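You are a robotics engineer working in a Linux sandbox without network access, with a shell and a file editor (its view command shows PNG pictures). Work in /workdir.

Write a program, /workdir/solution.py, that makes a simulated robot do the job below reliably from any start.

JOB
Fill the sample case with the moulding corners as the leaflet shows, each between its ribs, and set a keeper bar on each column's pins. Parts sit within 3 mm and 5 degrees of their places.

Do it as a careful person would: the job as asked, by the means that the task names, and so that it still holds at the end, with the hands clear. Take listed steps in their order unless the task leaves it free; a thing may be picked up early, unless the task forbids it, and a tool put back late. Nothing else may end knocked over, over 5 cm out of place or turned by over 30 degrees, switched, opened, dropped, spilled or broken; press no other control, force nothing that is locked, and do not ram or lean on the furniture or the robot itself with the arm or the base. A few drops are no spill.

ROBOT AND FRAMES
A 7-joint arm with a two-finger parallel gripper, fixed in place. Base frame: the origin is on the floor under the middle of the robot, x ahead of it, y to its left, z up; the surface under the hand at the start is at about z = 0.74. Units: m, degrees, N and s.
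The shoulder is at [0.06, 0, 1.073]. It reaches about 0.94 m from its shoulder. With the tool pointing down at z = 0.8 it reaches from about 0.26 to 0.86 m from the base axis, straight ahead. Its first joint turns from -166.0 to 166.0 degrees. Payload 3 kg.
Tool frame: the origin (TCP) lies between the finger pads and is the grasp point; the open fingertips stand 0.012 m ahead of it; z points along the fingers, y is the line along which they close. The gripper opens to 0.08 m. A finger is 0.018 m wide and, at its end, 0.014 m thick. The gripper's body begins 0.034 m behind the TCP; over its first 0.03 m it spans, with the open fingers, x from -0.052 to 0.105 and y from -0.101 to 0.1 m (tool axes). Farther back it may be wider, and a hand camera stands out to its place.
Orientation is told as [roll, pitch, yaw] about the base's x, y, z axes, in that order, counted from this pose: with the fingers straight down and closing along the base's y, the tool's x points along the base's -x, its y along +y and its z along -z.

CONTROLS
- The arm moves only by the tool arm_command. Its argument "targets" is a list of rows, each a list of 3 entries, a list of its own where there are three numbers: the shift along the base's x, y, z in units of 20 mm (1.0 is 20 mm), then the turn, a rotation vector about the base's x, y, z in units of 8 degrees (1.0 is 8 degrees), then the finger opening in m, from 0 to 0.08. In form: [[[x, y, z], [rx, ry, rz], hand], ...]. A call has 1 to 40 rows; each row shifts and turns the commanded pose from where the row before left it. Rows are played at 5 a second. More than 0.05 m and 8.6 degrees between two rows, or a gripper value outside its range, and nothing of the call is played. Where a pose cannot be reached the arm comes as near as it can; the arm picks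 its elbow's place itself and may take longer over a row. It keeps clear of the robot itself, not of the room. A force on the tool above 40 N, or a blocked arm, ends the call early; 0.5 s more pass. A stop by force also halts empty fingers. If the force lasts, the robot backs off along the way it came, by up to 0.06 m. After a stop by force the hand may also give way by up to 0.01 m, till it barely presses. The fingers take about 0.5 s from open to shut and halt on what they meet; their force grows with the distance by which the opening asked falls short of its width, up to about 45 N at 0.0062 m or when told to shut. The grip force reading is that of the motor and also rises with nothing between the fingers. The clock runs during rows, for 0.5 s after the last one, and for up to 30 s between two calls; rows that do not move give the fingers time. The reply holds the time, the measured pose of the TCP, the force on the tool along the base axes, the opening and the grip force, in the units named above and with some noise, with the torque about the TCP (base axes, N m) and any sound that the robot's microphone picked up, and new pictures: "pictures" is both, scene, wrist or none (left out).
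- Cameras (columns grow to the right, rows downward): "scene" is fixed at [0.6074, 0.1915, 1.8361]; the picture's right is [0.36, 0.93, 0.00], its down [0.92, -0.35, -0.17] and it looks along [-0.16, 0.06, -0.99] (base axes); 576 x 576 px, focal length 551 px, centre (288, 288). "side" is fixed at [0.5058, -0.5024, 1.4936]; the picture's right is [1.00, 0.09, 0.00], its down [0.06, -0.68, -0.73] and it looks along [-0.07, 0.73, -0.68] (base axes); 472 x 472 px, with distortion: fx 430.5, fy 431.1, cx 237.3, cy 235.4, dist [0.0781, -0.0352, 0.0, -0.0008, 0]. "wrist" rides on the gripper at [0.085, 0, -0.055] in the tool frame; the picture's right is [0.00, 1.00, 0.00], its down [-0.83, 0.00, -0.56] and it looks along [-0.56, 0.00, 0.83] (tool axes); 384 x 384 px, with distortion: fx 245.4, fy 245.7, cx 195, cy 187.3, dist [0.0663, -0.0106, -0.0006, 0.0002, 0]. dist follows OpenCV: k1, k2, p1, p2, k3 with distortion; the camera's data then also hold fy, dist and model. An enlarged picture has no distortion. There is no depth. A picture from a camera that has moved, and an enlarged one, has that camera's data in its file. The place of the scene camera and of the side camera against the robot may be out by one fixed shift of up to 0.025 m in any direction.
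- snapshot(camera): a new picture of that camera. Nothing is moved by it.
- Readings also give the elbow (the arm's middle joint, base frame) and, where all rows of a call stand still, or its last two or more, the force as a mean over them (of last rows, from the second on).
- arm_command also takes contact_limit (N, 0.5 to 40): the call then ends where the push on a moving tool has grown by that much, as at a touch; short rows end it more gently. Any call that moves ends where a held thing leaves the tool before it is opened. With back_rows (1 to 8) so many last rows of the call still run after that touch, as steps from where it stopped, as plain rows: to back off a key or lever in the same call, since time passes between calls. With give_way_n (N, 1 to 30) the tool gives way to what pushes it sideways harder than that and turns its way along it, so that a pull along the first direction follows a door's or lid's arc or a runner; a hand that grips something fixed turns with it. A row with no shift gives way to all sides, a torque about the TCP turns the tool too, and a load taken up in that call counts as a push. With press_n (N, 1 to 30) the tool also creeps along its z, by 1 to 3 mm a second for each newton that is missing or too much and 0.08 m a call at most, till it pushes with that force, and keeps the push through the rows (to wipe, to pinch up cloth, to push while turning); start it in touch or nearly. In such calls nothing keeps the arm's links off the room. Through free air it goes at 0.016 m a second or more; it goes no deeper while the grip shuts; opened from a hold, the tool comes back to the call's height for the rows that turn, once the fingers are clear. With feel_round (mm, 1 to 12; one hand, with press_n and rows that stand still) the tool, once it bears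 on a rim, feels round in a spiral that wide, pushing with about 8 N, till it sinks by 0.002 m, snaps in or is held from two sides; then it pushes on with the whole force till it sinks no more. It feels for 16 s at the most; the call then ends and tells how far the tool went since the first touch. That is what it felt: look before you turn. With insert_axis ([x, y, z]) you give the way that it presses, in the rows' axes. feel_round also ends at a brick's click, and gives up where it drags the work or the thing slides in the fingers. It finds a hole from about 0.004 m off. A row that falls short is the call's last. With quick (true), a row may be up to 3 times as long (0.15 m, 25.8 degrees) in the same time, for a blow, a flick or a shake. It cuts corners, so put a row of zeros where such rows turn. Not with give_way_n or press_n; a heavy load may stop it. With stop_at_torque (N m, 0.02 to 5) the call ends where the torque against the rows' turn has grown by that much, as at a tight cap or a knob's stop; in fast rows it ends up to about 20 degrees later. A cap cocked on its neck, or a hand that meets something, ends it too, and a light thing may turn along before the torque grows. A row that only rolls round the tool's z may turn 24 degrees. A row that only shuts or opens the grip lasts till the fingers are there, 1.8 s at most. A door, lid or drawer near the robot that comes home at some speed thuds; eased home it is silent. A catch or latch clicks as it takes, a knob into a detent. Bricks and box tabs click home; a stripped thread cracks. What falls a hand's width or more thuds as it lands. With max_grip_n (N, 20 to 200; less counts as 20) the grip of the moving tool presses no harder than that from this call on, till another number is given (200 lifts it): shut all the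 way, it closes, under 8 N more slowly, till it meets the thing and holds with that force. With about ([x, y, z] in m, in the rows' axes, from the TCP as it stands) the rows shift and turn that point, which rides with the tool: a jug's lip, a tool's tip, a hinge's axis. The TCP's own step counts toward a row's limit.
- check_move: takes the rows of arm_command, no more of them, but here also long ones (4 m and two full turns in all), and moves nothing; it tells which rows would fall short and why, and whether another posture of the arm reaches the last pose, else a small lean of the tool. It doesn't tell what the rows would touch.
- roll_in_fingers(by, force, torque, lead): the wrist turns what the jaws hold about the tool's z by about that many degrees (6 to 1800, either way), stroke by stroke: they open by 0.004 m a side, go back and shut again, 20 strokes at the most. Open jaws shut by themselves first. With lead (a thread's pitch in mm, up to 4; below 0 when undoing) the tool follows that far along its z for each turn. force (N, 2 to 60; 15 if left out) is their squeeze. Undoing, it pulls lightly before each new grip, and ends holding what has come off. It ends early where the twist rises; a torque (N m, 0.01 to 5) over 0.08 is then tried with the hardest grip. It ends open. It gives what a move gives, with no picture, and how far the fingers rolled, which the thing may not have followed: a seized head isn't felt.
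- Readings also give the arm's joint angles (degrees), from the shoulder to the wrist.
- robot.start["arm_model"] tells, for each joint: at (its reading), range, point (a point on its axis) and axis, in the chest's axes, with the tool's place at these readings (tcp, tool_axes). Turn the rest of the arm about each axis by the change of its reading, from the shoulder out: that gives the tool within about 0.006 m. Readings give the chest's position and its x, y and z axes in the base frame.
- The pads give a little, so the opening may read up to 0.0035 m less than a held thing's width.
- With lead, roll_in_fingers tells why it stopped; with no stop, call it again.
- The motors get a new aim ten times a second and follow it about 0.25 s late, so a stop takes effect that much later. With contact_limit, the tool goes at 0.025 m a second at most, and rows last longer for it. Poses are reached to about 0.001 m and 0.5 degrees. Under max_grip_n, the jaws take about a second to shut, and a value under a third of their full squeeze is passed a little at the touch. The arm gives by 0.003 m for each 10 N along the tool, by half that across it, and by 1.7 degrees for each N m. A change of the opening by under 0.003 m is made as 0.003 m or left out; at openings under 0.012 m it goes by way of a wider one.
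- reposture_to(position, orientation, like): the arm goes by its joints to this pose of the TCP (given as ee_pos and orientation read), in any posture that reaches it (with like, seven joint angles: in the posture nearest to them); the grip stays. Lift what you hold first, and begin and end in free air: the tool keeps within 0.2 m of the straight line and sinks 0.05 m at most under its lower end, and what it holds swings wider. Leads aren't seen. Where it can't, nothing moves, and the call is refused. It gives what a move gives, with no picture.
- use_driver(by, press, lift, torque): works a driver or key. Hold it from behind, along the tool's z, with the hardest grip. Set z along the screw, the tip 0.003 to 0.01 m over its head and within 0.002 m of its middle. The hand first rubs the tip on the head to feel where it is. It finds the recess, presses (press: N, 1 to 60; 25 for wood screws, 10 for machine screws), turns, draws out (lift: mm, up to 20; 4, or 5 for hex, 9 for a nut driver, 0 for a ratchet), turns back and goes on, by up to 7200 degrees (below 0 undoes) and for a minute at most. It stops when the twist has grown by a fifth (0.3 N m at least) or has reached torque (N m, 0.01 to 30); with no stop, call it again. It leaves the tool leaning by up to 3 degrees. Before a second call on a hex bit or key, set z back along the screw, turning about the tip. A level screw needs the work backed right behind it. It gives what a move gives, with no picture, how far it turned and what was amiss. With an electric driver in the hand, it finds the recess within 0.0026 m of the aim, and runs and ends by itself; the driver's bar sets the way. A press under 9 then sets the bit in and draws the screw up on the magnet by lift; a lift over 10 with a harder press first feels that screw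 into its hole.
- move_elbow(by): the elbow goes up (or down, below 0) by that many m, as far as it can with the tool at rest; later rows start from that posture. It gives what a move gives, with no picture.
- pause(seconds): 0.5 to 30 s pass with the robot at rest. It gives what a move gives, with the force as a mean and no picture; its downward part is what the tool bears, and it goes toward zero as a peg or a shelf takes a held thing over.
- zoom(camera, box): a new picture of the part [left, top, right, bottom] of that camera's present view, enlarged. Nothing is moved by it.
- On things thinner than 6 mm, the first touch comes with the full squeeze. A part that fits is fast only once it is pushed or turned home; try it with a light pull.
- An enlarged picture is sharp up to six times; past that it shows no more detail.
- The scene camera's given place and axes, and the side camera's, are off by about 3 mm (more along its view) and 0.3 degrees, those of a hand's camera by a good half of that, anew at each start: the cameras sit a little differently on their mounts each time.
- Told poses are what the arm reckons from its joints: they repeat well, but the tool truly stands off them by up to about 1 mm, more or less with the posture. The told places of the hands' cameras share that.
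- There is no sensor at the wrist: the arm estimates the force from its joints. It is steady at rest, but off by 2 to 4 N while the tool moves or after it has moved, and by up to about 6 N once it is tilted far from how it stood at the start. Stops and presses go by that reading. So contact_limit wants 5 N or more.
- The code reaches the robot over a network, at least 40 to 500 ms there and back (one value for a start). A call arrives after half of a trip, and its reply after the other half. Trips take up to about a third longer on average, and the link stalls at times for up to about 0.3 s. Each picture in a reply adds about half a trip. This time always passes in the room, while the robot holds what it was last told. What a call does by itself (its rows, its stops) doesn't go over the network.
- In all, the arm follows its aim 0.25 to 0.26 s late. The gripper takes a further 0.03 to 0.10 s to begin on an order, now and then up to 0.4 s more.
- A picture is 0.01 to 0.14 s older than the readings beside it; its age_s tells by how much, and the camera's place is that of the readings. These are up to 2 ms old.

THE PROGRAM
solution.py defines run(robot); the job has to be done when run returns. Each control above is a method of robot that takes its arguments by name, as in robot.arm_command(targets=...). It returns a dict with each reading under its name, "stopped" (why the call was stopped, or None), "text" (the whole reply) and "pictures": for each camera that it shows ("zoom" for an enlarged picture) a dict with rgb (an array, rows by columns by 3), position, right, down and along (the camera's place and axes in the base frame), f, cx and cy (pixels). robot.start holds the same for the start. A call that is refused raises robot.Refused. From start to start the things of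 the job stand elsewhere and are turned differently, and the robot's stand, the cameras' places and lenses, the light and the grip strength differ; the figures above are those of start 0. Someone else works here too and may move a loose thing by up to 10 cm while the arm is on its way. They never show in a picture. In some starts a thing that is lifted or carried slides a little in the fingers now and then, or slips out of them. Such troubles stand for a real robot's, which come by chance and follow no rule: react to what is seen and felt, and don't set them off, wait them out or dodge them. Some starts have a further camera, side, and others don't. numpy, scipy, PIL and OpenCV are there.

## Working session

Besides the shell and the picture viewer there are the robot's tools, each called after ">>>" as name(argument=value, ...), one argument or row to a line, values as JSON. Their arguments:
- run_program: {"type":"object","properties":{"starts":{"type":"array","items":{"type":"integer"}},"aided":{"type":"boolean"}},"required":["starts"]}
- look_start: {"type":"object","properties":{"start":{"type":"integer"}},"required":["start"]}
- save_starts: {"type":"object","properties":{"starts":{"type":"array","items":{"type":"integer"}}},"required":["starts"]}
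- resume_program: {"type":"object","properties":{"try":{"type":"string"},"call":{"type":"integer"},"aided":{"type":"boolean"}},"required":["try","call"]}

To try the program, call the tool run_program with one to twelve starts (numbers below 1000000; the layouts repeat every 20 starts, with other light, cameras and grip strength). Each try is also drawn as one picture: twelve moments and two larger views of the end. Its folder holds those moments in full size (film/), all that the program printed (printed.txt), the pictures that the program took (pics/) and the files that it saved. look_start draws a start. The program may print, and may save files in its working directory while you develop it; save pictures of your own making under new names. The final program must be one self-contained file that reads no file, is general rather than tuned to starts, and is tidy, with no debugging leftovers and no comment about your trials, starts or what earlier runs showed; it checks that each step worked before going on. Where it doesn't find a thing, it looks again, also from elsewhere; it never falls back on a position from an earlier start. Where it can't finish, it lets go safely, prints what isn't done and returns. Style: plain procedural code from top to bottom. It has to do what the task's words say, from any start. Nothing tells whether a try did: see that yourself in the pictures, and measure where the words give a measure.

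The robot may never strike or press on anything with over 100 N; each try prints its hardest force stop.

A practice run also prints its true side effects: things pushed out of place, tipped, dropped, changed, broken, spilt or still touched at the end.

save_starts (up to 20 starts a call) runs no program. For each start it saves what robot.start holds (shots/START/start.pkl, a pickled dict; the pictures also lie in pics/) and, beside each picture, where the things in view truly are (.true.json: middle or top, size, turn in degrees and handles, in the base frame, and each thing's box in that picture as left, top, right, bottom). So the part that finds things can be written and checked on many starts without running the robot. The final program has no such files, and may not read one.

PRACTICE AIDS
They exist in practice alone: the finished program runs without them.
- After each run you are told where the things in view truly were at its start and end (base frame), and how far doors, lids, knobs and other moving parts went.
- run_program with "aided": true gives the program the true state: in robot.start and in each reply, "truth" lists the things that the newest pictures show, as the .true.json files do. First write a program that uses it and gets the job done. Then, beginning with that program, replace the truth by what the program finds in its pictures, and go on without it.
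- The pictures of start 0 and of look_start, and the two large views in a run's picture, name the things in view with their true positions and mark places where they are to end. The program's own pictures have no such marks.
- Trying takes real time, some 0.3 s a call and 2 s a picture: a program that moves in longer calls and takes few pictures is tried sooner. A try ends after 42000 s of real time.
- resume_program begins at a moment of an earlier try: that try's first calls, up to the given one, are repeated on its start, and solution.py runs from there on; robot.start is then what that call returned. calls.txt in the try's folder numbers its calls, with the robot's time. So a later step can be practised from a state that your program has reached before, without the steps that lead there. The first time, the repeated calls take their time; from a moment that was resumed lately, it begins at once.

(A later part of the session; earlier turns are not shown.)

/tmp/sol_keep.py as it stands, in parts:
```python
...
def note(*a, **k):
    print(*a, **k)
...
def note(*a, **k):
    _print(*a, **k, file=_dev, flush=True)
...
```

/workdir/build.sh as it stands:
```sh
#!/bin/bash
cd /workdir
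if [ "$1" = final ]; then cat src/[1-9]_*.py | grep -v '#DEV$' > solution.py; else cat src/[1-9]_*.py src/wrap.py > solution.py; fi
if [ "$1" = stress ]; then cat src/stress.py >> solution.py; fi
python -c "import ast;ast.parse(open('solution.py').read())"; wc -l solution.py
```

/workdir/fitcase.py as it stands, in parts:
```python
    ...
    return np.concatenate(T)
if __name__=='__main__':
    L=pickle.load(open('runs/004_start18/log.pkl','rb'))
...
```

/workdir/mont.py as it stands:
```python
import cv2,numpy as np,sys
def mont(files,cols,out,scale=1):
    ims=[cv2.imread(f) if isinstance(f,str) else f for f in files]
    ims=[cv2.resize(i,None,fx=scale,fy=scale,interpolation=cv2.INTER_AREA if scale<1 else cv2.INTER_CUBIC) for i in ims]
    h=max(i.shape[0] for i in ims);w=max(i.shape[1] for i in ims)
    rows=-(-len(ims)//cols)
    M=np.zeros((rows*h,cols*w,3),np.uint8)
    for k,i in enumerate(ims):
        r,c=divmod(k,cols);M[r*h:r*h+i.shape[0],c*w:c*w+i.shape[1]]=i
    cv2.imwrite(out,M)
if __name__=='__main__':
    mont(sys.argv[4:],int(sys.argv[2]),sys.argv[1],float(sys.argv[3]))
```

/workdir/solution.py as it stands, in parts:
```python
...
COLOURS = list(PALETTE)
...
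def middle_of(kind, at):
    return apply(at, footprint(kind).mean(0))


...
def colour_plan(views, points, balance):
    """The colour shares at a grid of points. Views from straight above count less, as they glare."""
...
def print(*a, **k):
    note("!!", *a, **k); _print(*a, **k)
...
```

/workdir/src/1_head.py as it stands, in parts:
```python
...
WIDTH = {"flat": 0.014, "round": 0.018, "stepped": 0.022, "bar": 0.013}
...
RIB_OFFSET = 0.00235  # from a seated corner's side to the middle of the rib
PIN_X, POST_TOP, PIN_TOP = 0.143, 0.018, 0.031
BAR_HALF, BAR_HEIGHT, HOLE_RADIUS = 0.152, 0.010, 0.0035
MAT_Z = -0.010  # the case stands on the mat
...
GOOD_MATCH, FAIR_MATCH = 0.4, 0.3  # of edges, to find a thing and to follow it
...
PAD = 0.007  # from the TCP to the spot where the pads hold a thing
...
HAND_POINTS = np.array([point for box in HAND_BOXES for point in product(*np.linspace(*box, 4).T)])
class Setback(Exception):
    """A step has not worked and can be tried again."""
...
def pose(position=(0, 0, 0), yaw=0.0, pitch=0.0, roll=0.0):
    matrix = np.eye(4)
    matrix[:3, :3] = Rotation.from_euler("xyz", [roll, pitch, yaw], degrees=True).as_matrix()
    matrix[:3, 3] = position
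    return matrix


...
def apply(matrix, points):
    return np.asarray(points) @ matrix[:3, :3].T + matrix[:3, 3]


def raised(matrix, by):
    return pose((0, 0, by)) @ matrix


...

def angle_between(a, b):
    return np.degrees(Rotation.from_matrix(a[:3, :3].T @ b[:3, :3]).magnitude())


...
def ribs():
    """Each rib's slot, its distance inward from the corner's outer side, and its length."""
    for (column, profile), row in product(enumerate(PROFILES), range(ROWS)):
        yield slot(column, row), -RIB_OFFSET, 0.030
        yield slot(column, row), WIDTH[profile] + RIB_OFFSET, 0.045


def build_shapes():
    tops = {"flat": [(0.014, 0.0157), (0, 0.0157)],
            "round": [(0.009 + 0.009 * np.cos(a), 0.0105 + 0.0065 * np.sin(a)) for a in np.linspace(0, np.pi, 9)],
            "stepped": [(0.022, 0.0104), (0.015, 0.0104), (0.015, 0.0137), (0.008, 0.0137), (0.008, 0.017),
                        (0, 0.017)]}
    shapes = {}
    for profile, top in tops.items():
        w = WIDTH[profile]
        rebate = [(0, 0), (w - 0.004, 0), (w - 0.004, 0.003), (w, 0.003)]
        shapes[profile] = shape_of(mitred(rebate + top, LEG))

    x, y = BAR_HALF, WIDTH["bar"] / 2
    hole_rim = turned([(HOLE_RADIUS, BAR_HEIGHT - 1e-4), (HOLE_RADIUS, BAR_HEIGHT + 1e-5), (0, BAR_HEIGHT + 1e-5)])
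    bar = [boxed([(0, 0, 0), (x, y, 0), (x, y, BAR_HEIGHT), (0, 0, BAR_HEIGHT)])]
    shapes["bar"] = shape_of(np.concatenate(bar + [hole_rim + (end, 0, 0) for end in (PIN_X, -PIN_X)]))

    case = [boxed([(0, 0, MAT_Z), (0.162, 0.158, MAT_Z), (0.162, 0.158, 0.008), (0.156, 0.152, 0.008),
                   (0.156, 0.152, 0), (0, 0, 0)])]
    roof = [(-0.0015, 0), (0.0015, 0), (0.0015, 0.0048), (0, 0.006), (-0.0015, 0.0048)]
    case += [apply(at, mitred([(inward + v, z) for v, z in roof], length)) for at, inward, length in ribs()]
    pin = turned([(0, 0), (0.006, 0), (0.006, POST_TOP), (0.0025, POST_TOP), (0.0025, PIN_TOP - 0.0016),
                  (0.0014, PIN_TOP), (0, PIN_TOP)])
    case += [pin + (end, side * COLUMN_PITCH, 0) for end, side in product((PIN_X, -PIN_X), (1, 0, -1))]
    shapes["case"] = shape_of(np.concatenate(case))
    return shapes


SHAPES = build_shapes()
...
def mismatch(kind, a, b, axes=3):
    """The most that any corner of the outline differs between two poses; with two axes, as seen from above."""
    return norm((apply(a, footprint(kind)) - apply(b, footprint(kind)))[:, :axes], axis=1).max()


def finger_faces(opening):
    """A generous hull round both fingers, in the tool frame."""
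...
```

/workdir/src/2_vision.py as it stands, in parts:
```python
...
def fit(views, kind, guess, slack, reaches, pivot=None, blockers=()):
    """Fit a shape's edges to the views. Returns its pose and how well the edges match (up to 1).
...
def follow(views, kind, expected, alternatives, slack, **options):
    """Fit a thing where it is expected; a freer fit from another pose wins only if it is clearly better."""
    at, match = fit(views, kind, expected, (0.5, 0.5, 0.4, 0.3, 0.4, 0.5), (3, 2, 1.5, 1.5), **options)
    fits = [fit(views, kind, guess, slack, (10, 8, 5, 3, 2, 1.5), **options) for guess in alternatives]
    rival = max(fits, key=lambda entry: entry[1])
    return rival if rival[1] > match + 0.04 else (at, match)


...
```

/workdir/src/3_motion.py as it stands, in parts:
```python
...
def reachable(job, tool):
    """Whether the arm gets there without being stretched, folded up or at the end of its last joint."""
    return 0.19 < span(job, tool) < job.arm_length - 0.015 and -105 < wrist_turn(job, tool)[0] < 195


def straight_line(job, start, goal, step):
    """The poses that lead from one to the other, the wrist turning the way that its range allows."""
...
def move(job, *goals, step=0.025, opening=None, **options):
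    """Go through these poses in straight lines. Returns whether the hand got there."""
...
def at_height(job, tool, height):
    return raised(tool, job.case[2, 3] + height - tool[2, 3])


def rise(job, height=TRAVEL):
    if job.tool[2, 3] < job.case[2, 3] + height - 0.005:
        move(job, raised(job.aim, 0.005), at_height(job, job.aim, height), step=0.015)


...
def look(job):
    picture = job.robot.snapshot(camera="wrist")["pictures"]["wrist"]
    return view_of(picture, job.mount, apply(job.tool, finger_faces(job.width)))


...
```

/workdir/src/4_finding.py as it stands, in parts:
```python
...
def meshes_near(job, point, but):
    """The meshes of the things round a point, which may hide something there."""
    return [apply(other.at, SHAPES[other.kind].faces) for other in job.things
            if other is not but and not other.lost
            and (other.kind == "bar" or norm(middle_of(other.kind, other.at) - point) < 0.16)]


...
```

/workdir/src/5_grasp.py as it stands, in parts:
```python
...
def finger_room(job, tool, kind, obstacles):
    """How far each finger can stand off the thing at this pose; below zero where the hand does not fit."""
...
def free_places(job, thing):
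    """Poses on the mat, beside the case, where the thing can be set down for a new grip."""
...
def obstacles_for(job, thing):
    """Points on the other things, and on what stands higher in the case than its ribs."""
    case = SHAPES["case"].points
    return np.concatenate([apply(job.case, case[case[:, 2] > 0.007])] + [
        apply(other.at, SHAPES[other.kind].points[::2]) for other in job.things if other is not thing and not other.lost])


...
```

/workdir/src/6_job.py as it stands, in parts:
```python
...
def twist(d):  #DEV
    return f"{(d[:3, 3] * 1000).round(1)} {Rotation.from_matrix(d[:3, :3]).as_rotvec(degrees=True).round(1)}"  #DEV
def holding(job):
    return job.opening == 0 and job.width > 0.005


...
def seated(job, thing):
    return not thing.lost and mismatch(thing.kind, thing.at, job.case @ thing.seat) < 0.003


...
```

```bash
cd /workdir && cat src/5_grasp.py src/6_job.py
```

```text
# ---------------------------------------------------------------- choosing a grip

def grips(kind):
    """Tool poses in the thing's frame, each with a cost. The camera should overlook the point or a hole."""
    w = WIDTH[kind]
    if kind == "bar":
        holds = [(0, (-0.073, 0, 0.0145), 0), (1, (0.073, 0, 0.0145), 180)]
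    else:
        holds = [(300 * abs(u - 0.042) + flip / 60, position, yaw + flip)
                 for u, flip in product((0.042, 0.047, 0.052, 0.037), (0, 180))
                 for position, yaw in (((u, w / 2, 0.0175), 0), ((w / 2, u, 0.0175), 90))]
    for (cost, position, yaw), lean in product(holds, range(-35, 21, 5)):
        yield cost + abs(lean) / 5, raised(pose(position, yaw, lean), 0.00012 * abs(lean)) @ TOOL_DOWN


def finger_room(job, tool, kind, obstacles):
    """How far each finger can stand off the thing at this pose; below zero where the hand does not fit."""
    if not (reachable(job, tool) and reachable(job, at_height(job, tool, TRAVEL)) and clear_of_backdrop(job, tool)):
        return -1
    if apply(inv(job.case) @ tool, HAND_POINTS)[:, 2].min() < 0.005:
        return -1
    local = apply(inv(tool), obstacles)
    if any(((local > low) & (local < high)).all(1).any() for low, high in HAND_BOXES + [[-0.002], [0.002]]):
        return -1
    _, y, z = local[(abs(local[:, 0]) < 0.011) & (local[:, 2] < 0.0105)].T
    thickness = np.interp(z, (-0.034, -0.007, 0.012), (0.028, 0.017, 0.014))
    return np.min(abs(y) - thickness - WIDTH[kind] / 2, initial=0.02)


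def cramp(job, tool, room):
    """The cost of a pose that folds the arm tightly or leaves the fingers little room."""
    return 150 * max(0, 0.25 - span(job, tool)) + 600 * max(0, 0.006 - room)


def free_places(job, thing):
    """Poses on the mat, beside the case, where the thing can be set down for a new grip."""
    others = [apply(other.at, SHAPES[other.kind].points[::5]) for other in job.things
              if other is not thing and not other.lost]
    crowd = cKDTree(np.concatenate([apply(job.case, SHAPES["case"].points), *others])[:, :2])
    yaw, xs = (0, [0]) if thing.kind == "bar" else (135, np.arange(-0.09, 0.14, 0.02))
    places = [job.case @ pose((x, side * y, MAT_Z), yaw) for x, y, side in product(xs, (0.223, 0.275, 0.328), (1, -1))]
    places = [at for at in places if crowd.query(apply(at, SHAPES[thing.kind].points)[:, :2])[0].min() > 0.012]
    return sorted(places, key=lambda at: norm(at[:3, 3] - job.tool[:3, 3]) + 2 * abs(norm(at[:2, 3]) - 0.55))


def obstacles_for(job, thing):
    """Points on the other things, and on what stands higher in the case than its ribs."""
    case = SHAPES["case"].points
    return np.concatenate([apply(job.case, case[case[:, 2] > 0.007])] + [
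        apply(other.at, SHAPES[other.kind].points[::2]) for other in job.things if other is not thing and not other.lost])


def choose_grip(job, thing):
    """The best grip, the opening to come down with, and where to: the seat, or else a free place on the mat."""
    obstacles = obstacles_for(job, thing)
    outline = apply(thing.at, footprint(thing.kind))
    ground = grid((*outline.mean(0)[:2], outline[:, 2].min()), 0.11, 0.11, 0.004).reshape(-1, 3)
    picks = []
    for cost, grip in grips(thing.kind):
        tool = thing.at @ grip
        # The jaws right a thing that lies on a slant, so the hand need not roll all the way with it.
        roll = np.degrees(np.arcsin(tool[2, 1]))
        for share in (0, 0.5, 1) if abs(roll) > 3 else (0,):
            righted = grip @ pose(roll=share * roll)
            room = finger_room(job, thing.at @ righted, thing.kind, np.r_[obstacles, ground])
            if room > 0.002:
                cost += cramp(job, tool, room - 0.005) + share * abs(roll) / 5
                cost += 4 * sum(np.allclose(righted[:3, 3], other[:3, 3], atol=0.003) for other in thing.failed)
                picks.append((cost, grip, righted, room))
                break
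    for goal in [job.case @ thing.seat] + free_places(job, thing):
        options = [(cost + cramp(job, goal @ grip, room_there), righted, room) for cost, grip, righted, room in picks
                   if (room_there := finger_room(job, goal @ grip, thing.kind, obstacles)) > 0.003]
        if options:
            _, grip, room = min(options, key=lambda option: option[0])
            return grip, WIDTH[thing.kind] + np.clip(room, 0.004, 0.018), goal
    raise Setback("the hand finds no room to take it")


# ---------------------------------------------------------------- picking and placing

def report(job, at):  #DEV
    local = inv(job.case) @ at  #DEV
    return f"{(local[:3, 3] * 1000).round(1)} yaw {heading(local):.1f} tilt {tilt(local):.1f}"  #DEV
def twist(d):  #DEV
    return f"{(d[:3, 3] * 1000).round(1)} {Rotation.from_matrix(d[:3, :3]).as_rotvec(degrees=True).round(1)}"  #DEV
def holding(job):
    return job.opening == 0 and job.width > 0.005


def pick(job, thing):
    """Look at the thing from close by and take it. Returns the pose to bring it to."""
    unwind(job)
    for _ in range(4):
        grip, opening, goal = choose_grip(job, thing)
        expected = thing.at
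        if not move(job, at_height(job, expected @ grip, TRAVEL), step=0.035, opening=opening):
            raise Setback("the hand did not get over it")
        views, thing.lost = [look(job)], True
        middle = middle_of(thing.kind, inv(job.case) @ expected)
        identify(job, views, [(thing, expected), *guesses(job, views, middle, (0.1, 0.1), middle[2:])], LYING)
        if thing.lost:
            raise Setback("it is no longer where it was")
        note(thing.name, report(job, thing.at), f"m {thing.match:.2f} d {1000 * mismatch(thing.kind, expected, thing.at):.1f} grip", (grip[:3, 3] * 1000).round(), heading(grip @ TOOL_DOWN).round(), tilt(grip @ TOOL_DOWN).round(), round(opening, 3))  #DEV
        if norm((thing.at @ grip - expected @ grip)[:3, 3]) < 0.004 and angle_between(thing.at, expected) < 4:
            break
    else:
        raise Setback("it is somewhere else at every look")

    tool = thing.at @ grip
    move(job, tool, step=0.005, contact_limit=8)
    if norm((job.tool - tool)[:3, 3]) > 0.003:
        thing.failed.append(grip)
        raise Setback("the fingers met something on the way down")
    if norm((job.tool - tool)[:2, 3]) > 0.0006:
        move(job, tool, contact_limit=8)
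    move(job, opening=0)
    if not -0.003 < job.width - WIDTH[thing.kind] < 0.0015:
        felt_width = job.width
        move(job, opening=max(opening, job.width + 0.006))
        raise Setback(f"the jaws closed to {1000 * felt_width:.0f} mm")
    job.grip = grip
    return goal


def see_grip(job, thing, view, planned):
    """Measure how the thing sits in the fingers: it may have slid along or down them, or tipped."""
    changes = [*product(np.linspace(-0.06, 0.06, 21), [0], [0]),
               *product((-0.005, 0, 0.005), (0, 0.005), range(-64, 9, 8))]
    slid = [job.tool @ pose((slide, 0, PAD + sink), pitch=tip) @ pose((0, 0, -PAD)) @ inv(planned)
            for slide, sink, tip in changes]
    at, match = follow([view], thing.kind, job.tool @ inv(job.grip), slid, (5, 0.7, 3, 2, 5, 1), pivot=job.tool)
    note(f"   w {job.width * 1000:.1f} held m {match:.2f}", twist(inv(job.tool) @ at @ planned))  #DEV
    if match < FAIR_MATCH:
        raise Setback("it cannot be made out in the fingers")
    thing.at, job.grip = at, inv(at) @ job.tool
    if angle_between(job.grip, planned) > 12 or norm((job.grip - planned)[:3, 3]) > 0.005:
        raise Setback("it has slid too far in the fingers")


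def carry(job, thing, *goals, **options):
    """Move the held thing through these poses. Returns whether it got there."""
    arrived = move(job, *[goal @ job.grip for goal in goals], **options)
    thing.at = job.tool @ inv(job.grip)
    if not holding(job):
        raise Setback("it slipped out of the fingers")
    return arrived


def bring_over(job, thing, goal, height):
    """Lift the held thing and bring it over the goal, entering the case from the side, clear of the pins."""
    here, there = (inv(job.case) @ thing.at)[1, 3], (inv(job.case) @ goal)[1, 3]
    entry = at_height(job, pose(job.case[:3, 1] * (np.clip(here, -0.2, 0.2) - there)) @ goal, height)
    by_way = [entry] if abs(there) < 0.15 and reachable(job, entry @ job.grip) else []
    if not carry(job, thing, raised(thing.at, 0.008), at_height(job, thing.at, height), *by_way,
                 at_height(job, goal, height)):
        raise Setback("the arm was stopped on the way")


def steer(job, thing, goal):
    """Ease the held thing down to this pose in short moves, each making up for the last one's error."""
    for above in (0.002, 0, 0, 0, 0):
        carry(job, thing, raised(goal, above), contact_limit=8)
        if not above and mismatch(thing.kind, thing.at, goal, axes=2) < 0.0008:
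            return


def place(job, thing, goal):
    """Bring the held thing over the goal, line it up by sight, lower it till it bears and let go."""
    planned = job.grip
    high, low = (0.065, PIN_TOP + 0.009) if thing.kind == "bar" else (0.045, 0.013)
    bring_over(job, thing, goal, high)
    see_grip(job, thing, look(job), planned)
    carry(job, thing, at_height(job, goal, high), at_height(job, goal, low), step=0.005, contact_limit=8)
    for _ in range(5):
        view = look(job)
        see_grip(job, thing, view, planned)
        covered = [apply(thing.at, SHAPES[thing.kind].faces), *meshes_near(job, job.tool[:3, 3], thing)]
        case, match = fit([view], "case", job.case, (1.5, 1.5, 1, 0.01, 0.01, 0.2), (4, 3, 2, 1.5),
                          pivot=goal, blockers=covered)
        target = case @ inv(job.case) @ goal if match > FAIR_MATCH else goal
        note(f"   case m {match:.2f}", twist(inv(goal) @ target), end="")  #DEV
        steer(job, thing, at_height(job, target, low - 0.005))
        note(f" steer {1000 * mismatch(thing.kind, thing.at, at_height(job, target, low - .005), 2):.1f}", end="")  #DEV
        carry(job, thing, raised(target, -0.0015), step=0.001, contact_limit=7)
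        note(" down", twist(inv(target) @ thing.at))  #DEV
        if thing.at[2, 3] < target[2, 3] + 0.0025:
            move(job, opening=WIDTH[thing.kind] + 0.006)
            thing.at = target
            return
        carry(job, thing, raised(thing.at, 0.007), step=0.005)
    raise Setback("it does not go down into its place")


def put_aside(job, thing):
    """Lower whatever is still in the fingers onto a free place, as level as the hand allows, and let go."""
    if holding(job):
        rise(job, 0.12)
        obstacles, places = obstacles_for(job, thing), free_places(job, thing)
        for lean, at in product(sorted(range(-70, 71, 10), key=abs), places):
            tool = at @ job.grip @ pose(pitch=lean)
            if finger_room(job, tool, thing.kind, obstacles) > 0.005:
                move(job, at_height(job, tool, 0.12))
                break
        move(job, at_height(job, job.aim, MAT_Z + 0.011), step=0.003, contact_limit=7)
        thing.at = job.tool @ inv(job.grip)
        move(job, opening=job.width + 0.008)
    rise(job)


def seated(job, thing):
    return not thing.lost and mismatch(thing.kind, thing.at, job.case @ thing.seat) < 0.003


def confirm(job, things, views):
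    """Measure where these things lie, starting from where they were; those that are not there are lost."""
    for thing in things:
        thing.at, match = follow(views, thing.kind, thing.at, [thing.at, raised(thing.at, 0.005)], TUMBLED,
                                 blockers=meshes_near(job, thing.at[:3, 3], thing))
        thing.lost = match < FAIR_MATCH
        note(f"   check {thing.name} m {match:.2f} off {1000 * mismatch(thing.kind, thing.at, job.case @ thing.seat):.1f}", twist(inv(job.case @ thing.seat) @ thing.at))  #DEV


def install(job, thing):
    """Get one thing onto its seat, starting over from a fresh look whenever a step fails."""
    for attempt in range(10):
        if attempt % 3 == 2:  # its neighbours may have been moved
            for other in job.things:
                other.lost = not seated(job, other)
            survey(job, 0)
        if attempt or thing.lost:
            search(job, thing)
        try:
            if not seated(job, thing):
                place(job, thing, pick(job, thing))
                rise(job)
                confirm(job, [thing], [look(job)])
        except Setback as setback:
            print(f"{thing.name}: {setback}")
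            put_aside(job, thing)
            thing.lost = True
        if seated(job, thing):
            return
    raise Unfinished(f"the {thing.name} could not be seated")


def inspect(job, things):
    """Look over the whole case, and more closely where in doubt. Returns whether these things are seated."""
    confirm(job, things, look_at(job, *[((x, y, 0), 0.2, yaw, 10) for x, y, yaw in (
        (-0.08, -0.05, 30), (0.08, -0.06, 0), (0.08, 0.06, 0), (-0.08, 0.05, -30))]))
    for thing in things:
        if not seated(job, thing):
            search(job, thing)
    return all(seated(job, thing) for thing in things)


def install_all(job, things):
    """Seat these things in their order, then look over the case and redo what is not right."""
    for _ in range(3):
        for thing in things:
            install(job, thing)
        if inspect(job, things):
            return
    raise Unfinished("not everything stays in its place")


# ---------------------------------------------------------------- the job

def begin(robot):
    """What the steps share: the robot, the arm's measures, the last reading and what has been found."""
    model = robot.start["arm_model"]
    joints = np.array(model["point"])
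    job = SimpleNamespace(robot=robot, opening=OPEN, grip=None, mount=np.eye(4), balance=None, case=None, things=[],
                          shoulder=robot.start["chest position"] + joints[1],
                          arm_length=norm(joints[3] - joints[1]) + norm(joints[5] - joints[3]),
                          wrist=np.array(model["tool_axes"]) @ (joints[5] - model["tcp"]))
    take_reading(job, robot.start)
    job.aim = job.tool
    return job


def run(robot):
    job = begin(robot)
    home = job.tool
    try:
        calibrate(job, locate_case(job))
        corners = [SimpleNamespace(name=f"{profile} {colour} corner", kind=profile, colour=colour,
                                   seat=slot(column, row), at=None, lost=True, failed=[])
                   for column, (profile, colours) in enumerate(zip(PROFILES, read_leaflet(job)))
                   for row, colour in enumerate(colours)]
        bars = [SimpleNamespace(name=f"keeper bar for the {profile} column", kind="bar", colour="wood",
                                seat=pose((0, (1 - column) * COLUMN_PITCH, POST_TOP)), at=None, lost=True, failed=[])
                for column, profile in enumerate(PROFILES)]
        job.things = corners + bars
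        survey(job, 0)
        note("survey", [round(float(t.match), 2) if not t.lost else None for t in job.things])  #DEV
        install_all(job, corners)
        install_all(job, bars)
        if not inspect(job, corners):
            raise Unfinished("a corner has shifted under its keeper bar")
        move(job, raised(job.tool, 0.05), home)
        print("Done: the 15 corners and the 3 keeper bars are in place.")
    except (Unfinished, robot.Refused) as reason:
        left = [thing for thing in job.things if not seated(job, thing)]
        if left:
            put_aside(job, left[0])
        print(f"Stopped: {reason}. Not in place: {', '.join(thing.name for thing in left) or 'everything'}.")
```

```bash
cd /workdir && cat src/stress.py; cat src/wrap.py 2>/dev/null || cat wrap.py; cat dev.py summ.py replay.py
```

```text
_bring, _install, _rng, _dropped = bring_over, install, np.random.default_rng(), set()
def bring_over(job, thing, goal, height):
    if thing.name in _dropped: return _bring(job, thing, goal, height)
    _dropped.add(thing.name)
    real = job.robot
    class Drop:
        def arm_command(s, targets, **kw):
            k = int(_rng.integers(4, min(len(targets), 38)))
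            real.arm_command(targets=targets[:k] + [[r[0], r[1], job.width + 0.008] for r in targets[k:k + 2]])
            r = dict(real.arm_command(targets=[[[0, 0, .7], [0, 0, 0], job.width + .008]] * 2 + [[[0, 0, 0], [0, 0, 0], 0.0]])); r["stopped"] = "drop"
            note("!! DROP", thing.name, k, "of", len(targets), "call", len(real.log)); return r
    job.robot = Drop()
    try: return _bring(job, thing, goal, height)
    finally: job.robot = real
def install(job, thing):
    if getattr(thing, "given_up", 0): return
    try: _install(job, thing)
    except Unfinished as e:
        print("GAVE UP", e, len(job.robot.log)); thing.given_up = 1
def install_all(job, things):
    for thing in things: install(job, thing)
    things = [t for t in things if not getattr(t, "given_up", 0)]
    if things and not _inspect(job, things):
        for thing in things: install(job, thing)
_inspect = inspect
def inspect(job, things): return True
_p2 = print
def print(*a, **k):
    (note("!!", *a, **k) if "slipped" in str(a[0]) else _p2(*a, **k))


def note(*a, **k):
    print(*a, **k)
_run = run
np.set_printoptions(suppress=True)
_dev, _print = open("dev.txt", "w"), print
def note(*a, **k):
    _print(*a, **k, file=_dev, flush=True)
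def print(*a, **k):
    note("!!", *a, **k); _print(*a, **k)
class _Tap:
    def __init__(s, robot):
        s._r = robot; s.start = robot.start; s.Refused = robot.Refused; s.log = [("start", {}, dict(robot.start))]
    def __getattr__(s, name):
        def call(**kw):
            try: r = getattr(s._r, name)(**kw)
            except s._r.Refused as e:
                s.log.append((name, kw, str(e))); note("!! REFUSED", name, e); raise
            s.log.append((name, kw, dict(r)))
            if r.get("stopped") and not ("as much as was asked" in r["stopped"] and kw.get("contact_limit") == 7): note("!! #", len(s.log) - 1, r["stopped"])
            for line in r["text"].splitlines():
                if "sound" in line or "heard" in line: note("!! #", len(s.log) - 1, line)
            return r
        return call
def run(robot):
    import pickle, gzip
    tap = _Tap(robot)
    try: _run(tap)
    finally:
        with gzip.open("log.pkl.gz", "wb", compresslevel=1) as f: pickle.dump(tap.log, f)
import gzip,pickle,sys,time,glob
exec(open('/workdir/src/1_head.py').read())
for f in sorted(glob.glob('/workdir/src/[2-9]_*.py')): exec(open(f).read())
from mont import mont
np.set_printoptions(precision=4,suppress=True,linewidth=160)
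def load(d): return pickle.load(gzip.open(f'/workdir/runs/{d}/log.pkl.gz'))
def snaps(log): return [r for n,k,r in log if n=='snapshot']
def bgr(a): return np.ascontiguousarray(np.uint8(np.clip(a,0,255))[...,::-1])
class Fake:
    def __init__(s,start): s.start=start
def mk(job,r,width=0.08):
    v=view_of(r['pictures']['wrist'],job.mount); v.tool=v.camera@inv(job.lens@job.mount); v.fingers=apply(v.tool,finger_faces(width)); return v
def true_things(truth):
    out=[]
    for t in truth:
        n=t['name'].split()
        if n[0] in PROFILES:
            d=(LEG+WIDTH[n[0]])/4
            out.append(SimpleNamespace(kind=n[0],colour=n[1],at=pose((*t['centre'][:2],t['foot_top_z'][0]),t['yaw']+225)@pose((-d,-d,0))))
        elif 'bar' in n:
            out.append(SimpleNamespace(kind='bar',colour='wood',at=pose((*t['centre'][:2],t['foot_top_z'][0]),t['yaw'])))
    return out
def draw(img,view,kind,at,col=(0,255,0),k=1,blockers=()):
    p,_=visible_edges(view,SHAPES[kind],at,blockers,creases=kind!='case')
    for x,y in (project(view,apply(at,p))+.5)*k-.5: img[int(round(y)),int(round(x))]=col
def crop(view,kind,at,ats=(),k=5,half=55,blockers=()):
    img=cv2.resize(bgr(view.rgb),None,fx=k,fy=k,interpolation=cv2.INTER_CUBIC)
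    for kk,a,col in ats:
        p,_=visible_edges(view,SHAPES[kk],a,blockers,creases=kk!='case')
        for x,y in (project(view,apply(a,p))+.5)*k-.5: cv2.circle(img,(int(round(x)),int(round(y))),1,col,-1)
    c=(project(view,apply(at,SHAPES[kind].middle))*k)
    return cv2.getRectSubPix(img,(2*half*k,2*half*k),tuple(map(float,c.round()+.5)))
def calls(L,a,b):
    for i in range(a,min(b,len(L))):
        n,k,r=L[i]
        if n=='arm_command': print(i,len(k['targets']),k.get('contact_limit',''),r['time'],r['ee_pos'],r['orientation'],'F',r['force'],'w',r['gripper_width'],'J',np.int32(np.round(r['joint angles'])),(r['text'].split(']]')[-1].strip()[:260]))
def sheet(ims,n=3,size=400,out='/workdir/v/a.png'):
    ims=[cv2.resize(i,(size,size),interpolation=cv2.INTER_AREA) for i in ims]; ims+=[0*ims[0]]*(-len(ims)%n)
    cv2.imwrite(out,np.vstack([np.hstack(ims[k:k+n]) for k in range(0,len(ims),n)]))
def pic(L,i):
    p=L[i][2]['pictures']; return bgr(p[list(p)[0]]['rgb'])
def after(L,i,n=3): return [j for j in range(i,len(L)) if L[j][0]=='snapshot'][:n]
import sys,re,glob,numpy as np
for d in sorted(glob.glob(f'/workdir/runs/{sys.argv[1]}*')):
    t=open(d+'/dev.txt').read(); f=lambda p:np.array([float(x) for x in re.findall(p,t)] or [np.nan])
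    downs=np.array([[float(x) for x in m.split()] for m in re.findall(r' down \[([^\]]*)\]',t)] or [[0,0,0]])
    print(d.split('/')[-1],'leaf',re.findall(r'leaflet (.*)',t),'pick m',f(r' m (-?[0-9.]+) d ').min(),'held',f(r'held m (-?[0-9.]+)').min(),'case',f(r'case m (-?[0-9.]+)').min(),'check',f(r'check .* m (-?[0-9.]+)').min(),'off',f(r' off (-?[0-9.]+)').max(),'steer',f(r'steer (-?[0-9.]+)').max(),'descents',len(downs),'blocked',(downs[:,2]>2.5).sum(),'None' if 'None' in t else '')
    for l in t.splitlines():
        if (l.startswith('!!') and 'Done' not in l) or 'found' in l or '!!' in l[2:]: print('    ',l[:l.find('!!')+100])
"""Replay a logged run through the code that made it, recording the fits."""
import sys,gzip,pickle,io,contextlib,numpy as np
def replay(d,src=None,hook=('fit',),quiet=True):
    L=pickle.load(gzip.open(f'/workdir/runs/{d}/log.pkl.gz')); G={}
    exec(open(src or f'/workdir/runs/{d}/solution.py').read().split('_run = run')[0],G)
    class End(Exception): pass
    class R:
        start=L[0][2]; i=0
        class Refused(Exception): pass
        def __getattr__(s,name):
            def call(**kw):
                R.i+=1
                if R.i>=len(L) or L[R.i][0]!=name: raise End(R.i)
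                return L[R.i][2]
            return call
    rec=[]
    for h in hook:
        def wrap(f=G[h],h=h):
            def g(*a,**k):
                r=f(*a,**k); fr=sys._getframe(1)
                rec.append(dict(fn=h,caller=fr.f_code.co_name,call=R.i,a=a,k=k,r=r,name=getattr(fr.f_locals.get('thing'),'name',None))); return r
            return g
        G[h]=wrap()
    b=G['begin']; jobs=[]
    G['begin']=lambda r:(jobs.append(b(r)),jobs[0])[1]
    try:
        with contextlib.redirect_stdout(io.StringIO() if quiet else sys.stdout): G['run'](R())
    except End as e: print('diverged at',e,'of',len(L))
    return rec,jobs[0],L
```

```bash
cd /workdir && cp -r src /tmp/src_013 && python - <<'EOF'
import re
def sub(f,a,b):
    s=open(f).read(); assert s.count(a)==1,(f,a,s.count(a)); open(f,'w').write(s.replace(a,b))
sub('src/1_head.py','PIN_X, POST_TOP, PIN_TOP = 0.143, 0.018, 0.031\n','RIB_TOP, WALL_TOP = 0.006, 0.008\nPIN_X, POST_TOP, PIN_TOP = 0.143, 0.018, 0.031\n')
sub('src/1_head.py','(0.162, 0.158, 0.008), (0.156, 0.152, 0.008),','(0.162, 0.158, WALL_TOP), (0.156, 0.152, WALL_TOP),')
sub('src/1_head.py','(0, 0.006), (-0.0015','(0, RIB_TOP), (-0.0015')
sub('src/1_head.py','''def angle_between(a, b):''','''def roll_of(tool):
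    """The roll about the tool's x that would make its jaws close level."""
    return np.degrees(np.arctan2(tool[2, 1], -tool[2, 2]))


def angle_between(a, b):''')
sub('src/5_grasp.py','roll = np.degrees(np.arcsin(tool[2, 1]))','roll = roll_of(tool)')
sub('src/5_grasp.py','''    """Points on the other things, and on what stands higher in the case than its ribs."""
    case = SHAPES["case"].points
    return np.concatenate([apply(job.case, case[case[:, 2] > 0.007])] + [
        apply(other.at, SHAPES[other.kind].points[::2]) for other in job.things if other is not thing and not other.lost])
''','''    """Points on the case's ribs, walls and pins and on the other things."""
    case = SHAPES["case"].points
    others = [apply(other.at, SHAPES[other.kind].points[::2]) for other in job.things
              if other is not thing and not other.lost]
    return np.concatenate([apply(job.case, case[case[:, 2] > 0.005]), *others])
''')
s=open('src/5_grasp.py').read()
a=s.index('def free_places'); b=s.index('def obstacles_for'); c=s.index('def choose_grip')
fp='''def free_places(job, thing):
    """Poses on the mat, beside the case, where the thing can be set down for a new grip."""
    crowd = cKDTree(obstacles_for(job, thing)[:, :2])
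    yaw, xs = (0, [0]) if thing.kind == "bar" else (135, np.arange(-0.09, 0.14, 0.02))
    places = [job.case @ pose((x, side * y, MAT_Z), yaw) for x, y, side in product(xs, (0.223, 0.275, 0.328), (1, -1))]
    places = [at for at in places if crowd.query(apply(at, SHAPES[thing.kind].points)[:, :2])[0].min() > 0.012]
    return sorted(places, key=lambda at: norm(at[:3, 3] - job.tool[:3, 3]) + 2 * abs(norm(at[:2, 3]) - 0.55))


'''
open('src/5_grasp.py','w').write(s[:a]+s[b:c]+fp+s[c:])

s=open('src/6_job.py').read()
a=s.index('    job.grip = grip\n'); b=s.index('def seated(')
new='''    job.grip = job.planned = grip @ pose(roll=roll_of(grip))
    thing.at = job.tool @ inv(job.grip)
    return goal


def see_grip(job, thing, view):
    """Measure how the thing sits in the fingers: it may have slid along or down them, or tipped."""
    changes = [*product(np.linspace(-0.06, 0.06, 21), [0], [0]),
               *product((-0.005, 0, 0.005), (0, 0.005), range(-64, 9, 8))]
    slid = [job.tool @ pose((slide, 0, PAD + sink), pitch=tip) @ pose((0, 0, -PAD)) @ inv(job.planned)
            for slide, sink, tip in changes]
    at, match = follow([view], thing.kind, job.tool @ inv(job.grip), slid, (5, 0.7, 3, 2, 5, 1), pivot=job.tool)
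    note(f"   w {job.width * 1000:.1f} h {1000 * (at[2, 3] - job.case[2, 3]):.0f} held m {match:.2f}", twist(inv(job.tool) @ at @ job.planned))  #DEV
    if match < FAIR_MATCH:
        raise Setback("it cannot be made out in the fingers")
    thing.at, job.grip = at, inv(at) @ job.tool
    if angle_between(job.grip, job.planned) > 12 or norm((job.grip - job.planned)[:3, 3]) > 0.005:
        raise Setback("it has slid too far in the fingers")


def low_way(job, thing, goal, clearance):
    """Tool poses over here and over the goal, between which the hand and its load just clear everything."""
    ends = [at_height(job, tool, 0) for tool in (job.aim, goal)]
    way = [inv(job.case) @ tool for tool in ends + straight_line(job, *ends, 0.01)]
    load = np.r_[apply(inv(job.grip), SHAPES[thing.kind].points[::3]), finger_faces(job.width)[:, 0]]
    swept = np.concatenate([apply(tool, load) for tool in way])
    below = apply(inv(job.case), obstacles_for(job, thing))
    pairs = cKDTree(below[:, :2]).sparse_distance_matrix(cKDTree(swept[:, :2]), 0.01, output_type="ndarray")
    height = max(np.max(below[pairs["i"], 2] - swept[pairs["j"], 2], initial=0), WALL_TOP - swept[:, 2].min(),
                 PIN_TOP - min(apply(tool, HAND_POINTS)[:, 2].min() for tool in way))
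    return [raised(tool, height + clearance) for tool in ends]


def carry(job, thing, *tools, step=0.005, contact_limit=8):
    """Move the hand with the thing through these poses, stopping at a touch. Returns whether it got there."""
    arrived = move(job, *tools, step=step, contact_limit=contact_limit)
    thing.at = job.tool @ inv(job.grip)
    if not holding(job):
        raise Setback("it slipped out of the fingers")
    return arrived


def bring_over(job, thing, goal):
    """Carry the thing over this pose, low so that it cannot fall far, and check the grip. Returns the view."""
    arrived = carry(job, thing, *low_way(job, thing, goal @ job.grip, 0.008), step=0.01, contact_limit=10)
    view = look(job)
    see_grip(job, thing, view)
    if not arrived:
        raise Setback("it met something on the way")
    return view


def steer(job, thing, goal):
    """Ease the held thing down to this pose in short moves, each making up for the last one's error."""
    for above in (0.002, 0, 0, 0, 0):
        carry(job, thing, raised(goal, above) @ job.grip)
        if not above and mismatch(thing.kind, thing.at, goal, axes=2) < 0.0008:
            return


def place(job, thing, goal):
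    """Lift the held thing, bring it in from the side, line it up by sight, lower it till it bears and let go."""
    bring_over(job, thing, thing.at)
    here, there = (inv(job.case) @ thing.at)[1, 3], (inv(job.case) @ goal)[1, 3]
    entry = pose(job.case[:3, 1] * (np.clip(here, -0.2, 0.2) - there)) @ goal
    if abs(there) < 0.15 and reachable(job, entry @ job.grip):
        bring_over(job, thing, entry)
    for _ in range(5):
        view = bring_over(job, thing, goal)
        covered = [apply(thing.at, SHAPES[thing.kind].faces), *meshes_near(job, job.tool[:3, 3], thing)]
        case, match = fit([view], "case", job.case, (1.5, 1.5, 1, 0.01, 0.01, 0.2), (4, 3, 2, 1.5),
                          pivot=goal, blockers=covered)
        target = case @ inv(job.case) @ goal if match > FAIR_MATCH else goal
        note(f"   case m {match:.2f}", twist(inv(goal) @ target), end="")  #DEV
        steer(job, thing, at_height(job, target, PIN_TOP + 0.004 if thing.kind == "bar" else RIB_TOP + 0.002))
        note(f" steer {1000 * mismatch(thing.kind, thing.at, target, 2):.1f}", end="")  #DEV
        carry(job, thing, raised(target, -0.0015) @ job.grip, step=0.001, contact_limit=7)
        note(" down", twist(inv(target) @ thing.at))  #DEV
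        if thing.at[2, 3] < target[2, 3] + 0.0025:
            move(job, opening=WIDTH[thing.kind] + 0.006)
            thing.at = target
            return
    raise Setback("it does not go down into its place")


def put_aside(job, thing):
    """Lower whatever is still in the fingers onto a free place, as level as the hand allows, and let go."""
    if holding(job):
        obstacles, places = obstacles_for(job, thing), free_places(job, thing)
        for lean, at in product(sorted(range(-70, 71, 10), key=abs), places):
            tool = at @ job.grip @ pose(pitch=lean)
            if finger_room(job, tool, thing.kind, obstacles) > 0.005:
                move(job, *low_way(job, thing, tool, 0.02), step=0.01, contact_limit=10)
                break
        thing.at = job.tool @ inv(job.grip)
    if holding(job):
        move(job, at_height(job, job.aim, MAT_Z + 0.011), step=0.003, contact_limit=7)
        thing.at = job.tool @ inv(job.grip)
        move(job, opening=job.width + 0.008)
    rise(job)


'''
open('src/6_job.py','w').write(s[:a]+new+s[b:])
EOF
./build.sh; ls runs | tail -30; du -sh runs; df -h /workdir | tail -1
```

```text
1079 solution.py
006_start18
007_start1
007_start12
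007_start13
007_start14
007_start4
007_start8
008_start4
009_start1
009_start13
009_start14
009_start8
010_start13
011_start0
011_start13
011_start2
011_start3
011_start5
011_start6
011_start7
011_start9
012_start13
013_start0
013_start10
013_start11
013_start12
013_start15
013_start7
014_start16
014_start17
1.8G	runs
/dev/vda        252G  5.0G   77G   7% /
```

```bash
cd /workdir && cat > t.py <<'EOF'
from dev import *
import io,contextlib
class End(Exception): pass
def upto_survey(d):
    L=load(d); G={}
    exec(open(f'/workdir/runs/{d}/solution.py').read().split('_run = run')[0],G)
    class R:
        start=L[0][2]; i=0
        class Refused(Exception): pass
        def __getattr__(s,name):
            def call(**kw):
                R.i+=1
                if L[R.i][0]!=name: raise End(R.i)
                return L[R.i][2]
            return call
    out={}
    f=G['identify']
    def ident(job,views,c,slack):
        c=list(c); f(job,views,c,slack); out.update(job=job,views=views,c=c); raise End
    G['identify']=ident
    try:
        with contextlib.redirect_stdout(io.StringIO()): G['run'](R())
    except End: pass
    return out
if __name__=='__main__':
  for d in sys.argv[1:]:
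    o=upto_survey(d); job=o['job']
    T=[t for t in job.things if not t.lost and t.kind!='bar']
    pts=np.array([apply(t.at,[p for u in np.linspace(.01,.055,6) for p in ((u,WIDTH[t.kind]/2,.014),(WIDTH[t.kind]/2,u,.014))]) for t in T])
    sh=colour_plan(o['views'],pts,job.balance).mean(1)
    res={}
    for t,s in zip(T,sh):
        k=COLOURS.index(t.colour); r=np.delete(s[:5],k).max(); res.setdefault(t.colour,[]).append((s[k],r))
    wrong=sum(1 for th,g in o['c'] if th.kind=='round' and any(t.colour!=th.colour and norm(middle_of(t.kind,t.at)-middle_of('round',g))<.012 for t in T))
    print(d,len(T),len(o['c']),'wrong',wrong,job.balance.round(2),' '.join(f"{c} {min(a for a,b in v):.2f}/{max(b for a,b in v):.2f}" for c,v in res.items()))
EOF
time python t.py $(ls runs | grep -E '^01[134]')
```

```text
011_start0 15 99 wrong 0 [0.96 1.01 1.03] black 0.39/0.07 white 0.85/0.00 gold 0.60/0.15 red 0.92/0.06 brown 0.29/0.12
011_start13 15 102 wrong 0 [0.95 1.02 1.03] black 0.42/0.08 white 0.78/0.01 gold 0.61/0.18 red 0.89/0.07 brown 0.28/0.12
011_start2 15 93 wrong 0 [1.03 1.   0.97] black 0.38/0.06 white 0.86/0.01 gold 0.73/0.02 red 0.90/0.08 brown 0.32/0.08
011_start3 15 93 wrong 0 [0.96 0.99 1.05] black 0.38/0.08 white 0.81/0.01 gold 0.57/0.21 red 0.87/0.08 brown 0.25/0.13
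011_start5 15 96 wrong 0 [1.02 1.   0.99] black 0.41/0.09 white 0.75/0.01 gold 0.61/0.13 red 0.86/0.09 brown 0.26/0.11
011_start6 15 102 wrong 0 [1.02 1.01 0.96] black 0.40/0.06 white 0.70/0.01 gold 0.61/0.14 red 0.89/0.08 brown 0.32/0.07
011_start7 15 105 wrong 0 [1.03 1.   0.97] black 0.38/0.06 white 0.42/0.01 gold 0.67/0.04 red 0.91/0.07 brown 0.36/0.08
011_start9 15 96 wrong 0 [1.05 1.   0.96] black 0.42/0.06 white 0.64/0.01 gold 0.84/0.02 red 0.91/0.07 brown 0.36/0.08
013_start0 15 105 wrong 0 [0.96 1.01 1.03] black 0.38/0.07 white 0.84/0.00 gold 0.60/0.16 red 0.91/0.06 brown 0.29/0.12
013_start10 15 96 wrong 0 [0.93 1.01 1.07] black 0.36/0.06 white 0.82/0.01 gold 0.61/0.11 red 0.91/0.06 brown 0.30/0.08
013_start11 15 105 wrong 0 [0.99 0.99 1.02] black 0.39/0.07 white 0.82/0.01 gold 0.61/0.12 red 0.89/0.07 brown 0.27/0.12
013_start12 15 99 wrong 0 [1. 1. 1.] black 0.40/0.05 white 0.73/0.01 gold 0.68/0.04 red 0.90/0.08 brown 0.35/0.07
013_start15 15 99 wrong 0 [1.01 1.01 0.97] black 0.39/0.09 white 0.83/0.01 gold 0.73/0.02 red 0.89/0.08 brown 0.32/0.09
013_start7 15 102 wrong 0 [1.03 1.   0.97] black 0.39/0.06 white 0.42/0.01 gold 0.67/0.05 red 0.91/0.07 brown 0.36/0.08
014_start16 15 90 wrong 0 [0.97 1.01 1.03] black 0.40/0.05 white 0.84/0.01 gold 0.64/0.07 red 0.91/0.07 brown 0.30/0.09
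014_start17 15 102 wrong 0 [0.98 1.01 1.01] black 0.41/0.07 white 0.78/0.01 gold 0.64/0.07 red 0.88/0.07 brown 0.26/0.12
real	3m44.263s
user	4m15.143s
sys	0m6.555s
```

>>> run_program(
  starts=[36,37,24],
  aided=true,
)

```text
start 36: the program ran to its end; ended at 810 s after 362 calls; force stops 0; side effects: none; picture: runs/015_start36/film.png
truly, at the start (base frame, m): flat black corner sample middle [0.55, 0.173, 0.76], turned -90.0 degrees; flat white corner sample middle [0.468, -0.273, 0.76], turned 90.0 degrees; flat gold corner sample middle [0.63, 0.173, 0.76], turned -90.0 degrees; flat red corner sample middle [0.55, -0.273, 0.76], turned -90.0 degrees; flat brown corner sample middle [0.71, 0.278, 0.76], turned -90.0 degrees; keeper bar middle [0.587, 0.362, 0.757], turned -90.0 degrees; round red corner sample middle [0.629, -0.378, 0.76], turned 90.0 degrees; round brown corner sample middle [0.469, 0.173, 0.76], turned -90.0 degrees; round black corner sample middle [0.709, -0.273, 0.76], turned -90.0 degrees; round gold corner sample middle [0.549, 0.278, 0.76], turned -90.0 degrees; round white corner sample middle [0.469, -0.378, 0.76], turned 90.0 degrees; keeper bar middle [0.587, -0.448, 0.757], turned -90.0 degrees; stepped white corner sample middle [0.627, 0.278, 0.76], turned -90.0 degrees; stepped gold corner sample middle [0.547, -0.378, 0.76], turned -90.0 degrees; stepped brown corner sample middle [0.707, 0.173, 0.76], turned -90.0 degrees; stepped black corner sample middle [0.471, 0.278, 0.76], turned 90.0 degrees
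truly, at the end (base frame, m): flat black corner sample middle [0.684, 0.049, 0.77], turned -90.0 degrees; flat white corner sample middle [0.636, 0.049, 0.77], turned -90.0 degrees; flat gold corner sample middle [0.588, 0.05, 0.77], turned -90.0 degrees; flat red corner sample middle [0.54, 0.049, 0.77], turned -90.0 degrees; flat brown corner sample middle [0.493, 0.05, 0.77], turned -90.0 degrees; keeper bar middle [0.587, 0.051, 0.785], turned -90.0 degrees; round red corner sample middle [0.683, -0.05, 0.77], turned -90.0 degrees; round brown corner sample middle [0.635, -0.05, 0.77], turned -90.0 degrees; round black corner sample middle [0.586, -0.05, 0.77], turned -90.0 degrees; round gold corner sample middle [0.539, -0.05, 0.77], turned -90.0 degrees; round white corner sample middle [0.491, -0.05, 0.77], turned -90.0 degrees; keeper bar middle [0.587, -0.05, 0.785], turned -90.0 degrees; stepped white corner sample middle [0.682, -0.151, 0.77], turned -90.0 degrees; stepped gold corner sample middle [0.634, -0.15, 0.77], turned -90.0 degrees; stepped brown corner sample middle [0.585, -0.15, 0.77], turned -90.0 degrees; stepped black corner sample middle [0.537, -0.151, 0.77], turned -90.0 degrees
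Done: the 15 corners and the 3 keeper bars are in place.

start 37: the program ran to its end; ended at 799 s after 350 calls; force stops 0; side effects: none; picture: runs/015_start37/film.png
truly, at the start (base frame, m): flat black corner sample middle [0.6, 0.173, 0.76], turned -90.0 degrees; flat white corner sample middle [0.518, -0.273, 0.76], turned 90.0 degrees; flat gold corner sample middle [0.68, 0.173, 0.76], turned -90.0 degrees; flat red corner sample middle [0.6, -0.273, 0.76], turned -90.0 degrees; flat brown corner sample middle [0.76, 0.278, 0.76], turned -90.0 degrees; keeper bar middle [0.637, 0.362, 0.757], turned -90.0 degrees; round red corner sample middle [0.679, -0.378, 0.76], turned 90.0 degrees; round brown corner sample middle [0.519, 0.173, 0.76], turned -90.0 degrees; round black corner sample middle [0.759, -0.273, 0.76], turned -90.0 degrees; round gold corner sample middle [0.599, 0.278, 0.76], turned -90.0 degrees; round white corner sample middle [0.519, -0.378, 0.76], turned 90.0 degrees; keeper bar middle [0.637, -0.448, 0.757], turned -90.0 degrees; stepped white corner sample middle [0.677, 0.278, 0.76], turned -90.0 degrees; stepped gold corner sample middle [0.597, -0.378, 0.76], turned -90.0 degrees; stepped brown corner sample middle [0.757, 0.173, 0.76], turned -90.0 degrees; stepped black corner sample middle [0.521, 0.278, 0.76], turned 90.0 degrees
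truly, at the end (base frame, m): flat black corner sample middle [0.734, 0.049, 0.77], turned -90.0 degrees; flat white corner sample middle [0.686, 0.05, 0.77], turned -90.0 degrees; flat gold corner sample middle [0.637, 0.05, 0.77], turned -90.0 degrees; flat red corner sample middle [0.59, 0.05, 0.77], turned -90.0 degrees; flat brown corner sample middle [0.542, 0.05, 0.77], turned -91.0 degrees; keeper bar middle [0.637, -0.05, 0.785], turned -90.0 degrees; round red corner sample middle [0.733, -0.05, 0.77], turned -90.0 degrees; round brown corner sample middle [0.685, -0.05, 0.77], turned -90.0 degrees; round black corner sample middle [0.637, -0.05, 0.77], turned -90.0 degrees; round gold corner sample middle [0.588, -0.05, 0.77], turned -90.0 degrees; round white corner sample middle [0.54, -0.05, 0.77], turned -90.0 degrees; keeper bar middle [0.637, 0.05, 0.785], turned -90.0 degrees; stepped white corner sample middle [0.732, -0.15, 0.77], turned -90.0 degrees; stepped gold corner sample middle [0.684, -0.15, 0.77], turned -90.0 degrees; stepped brown corner sample middle [0.636, -0.151, 0.77], turned -90.0 degrees; stepped black corner sample middle [0.587, -0.151, 0.77], turned -90.0 degrees
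Done: the 15 corners and the 3 keeper bars are in place.

start 24: the program ran to its end; ended at 837 s after 366 calls; force stops 0; side effects: none; picture: runs/015_start24/film.png
truly, at the start (base frame, m): flat black corner sample middle [0.231, 0.617, 0.76], turned -45.0 degrees; flat white corner sample middle [0.489, 0.244, 0.76], turned 135.0 degrees; flat gold corner sample middle [0.288, 0.674, 0.76], turned -45.0 degrees; flat red corner sample middle [0.547, 0.302, 0.76], turned -45.0 degrees; flat brown corner sample middle [0.27, 0.805, 0.76], turned -45.0 degrees; keeper bar middle [0.124, 0.777, 0.757], turned -45.0 degrees; round red corner sample middle [0.677, 0.284, 0.76], turned 135.0 degrees; round brown corner sample middle [0.174, 0.56, 0.76], turned -45.0 degrees; round black corner sample middle [0.659, 0.414, 0.76], turned -45.0 degrees; round gold corner sample middle [0.156, 0.691, 0.76], turned -45.0 degrees; round white corner sample middle [0.564, 0.171, 0.76], turned 135.0 degrees; keeper bar middle [0.697, 0.204, 0.757], turned -45.0 degrees; stepped white corner sample middle [0.212, 0.746, 0.76], turned -45.0 degrees; stepped gold corner sample middle [0.619, 0.226, 0.76], turned -45.0 degrees; stepped brown corner sample middle [0.342, 0.729, 0.76], turned -45.0 degrees; stepped black corner sample middle [0.101, 0.635, 0.76], turned 135.0 degrees
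truly, at the end (base frame, m): flat black corner sample middle [0.413, 0.625, 0.77], turned -45.0 degrees; flat white corner sample middle [0.378, 0.591, 0.77], turned -45.0 degrees; flat gold corner sample middle [0.345, 0.557, 0.77], turned -45.0 degrees; flat red corner sample middle [0.311, 0.523, 0.77], turned -45.0 degrees; flat brown corner sample middle [0.277, 0.488, 0.77], turned -45.0 degrees; keeper bar middle [0.416, 0.485, 0.785], turned -45.0 degrees; round red corner sample middle [0.483, 0.553, 0.77], turned -45.0 degrees; round brown corner sample middle [0.449, 0.519, 0.77], turned -45.0 degrees; round black corner sample middle [0.415, 0.486, 0.77], turned -45.0 degrees; round gold corner sample middle [0.381, 0.452, 0.77], turned -45.0 degrees; round white corner sample middle [0.347, 0.417, 0.77], turned -45.0 degrees; keeper bar middle [0.345, 0.556, 0.785], turned -45.0 degrees; stepped white corner sample middle [0.552, 0.482, 0.77], turned -45.0 degrees; stepped gold corner sample middle [0.518, 0.449, 0.77], turned -46.0 degrees; stepped brown corner sample middle [0.485, 0.414, 0.77], turned -45.0 degrees; stepped black corner sample middle [0.451, 0.38, 0.77], turned -45.0 degrees
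stepped black corner: it slipped out of the fingers
Done: the 15 corners and the 3 keeper bars are in place.
```

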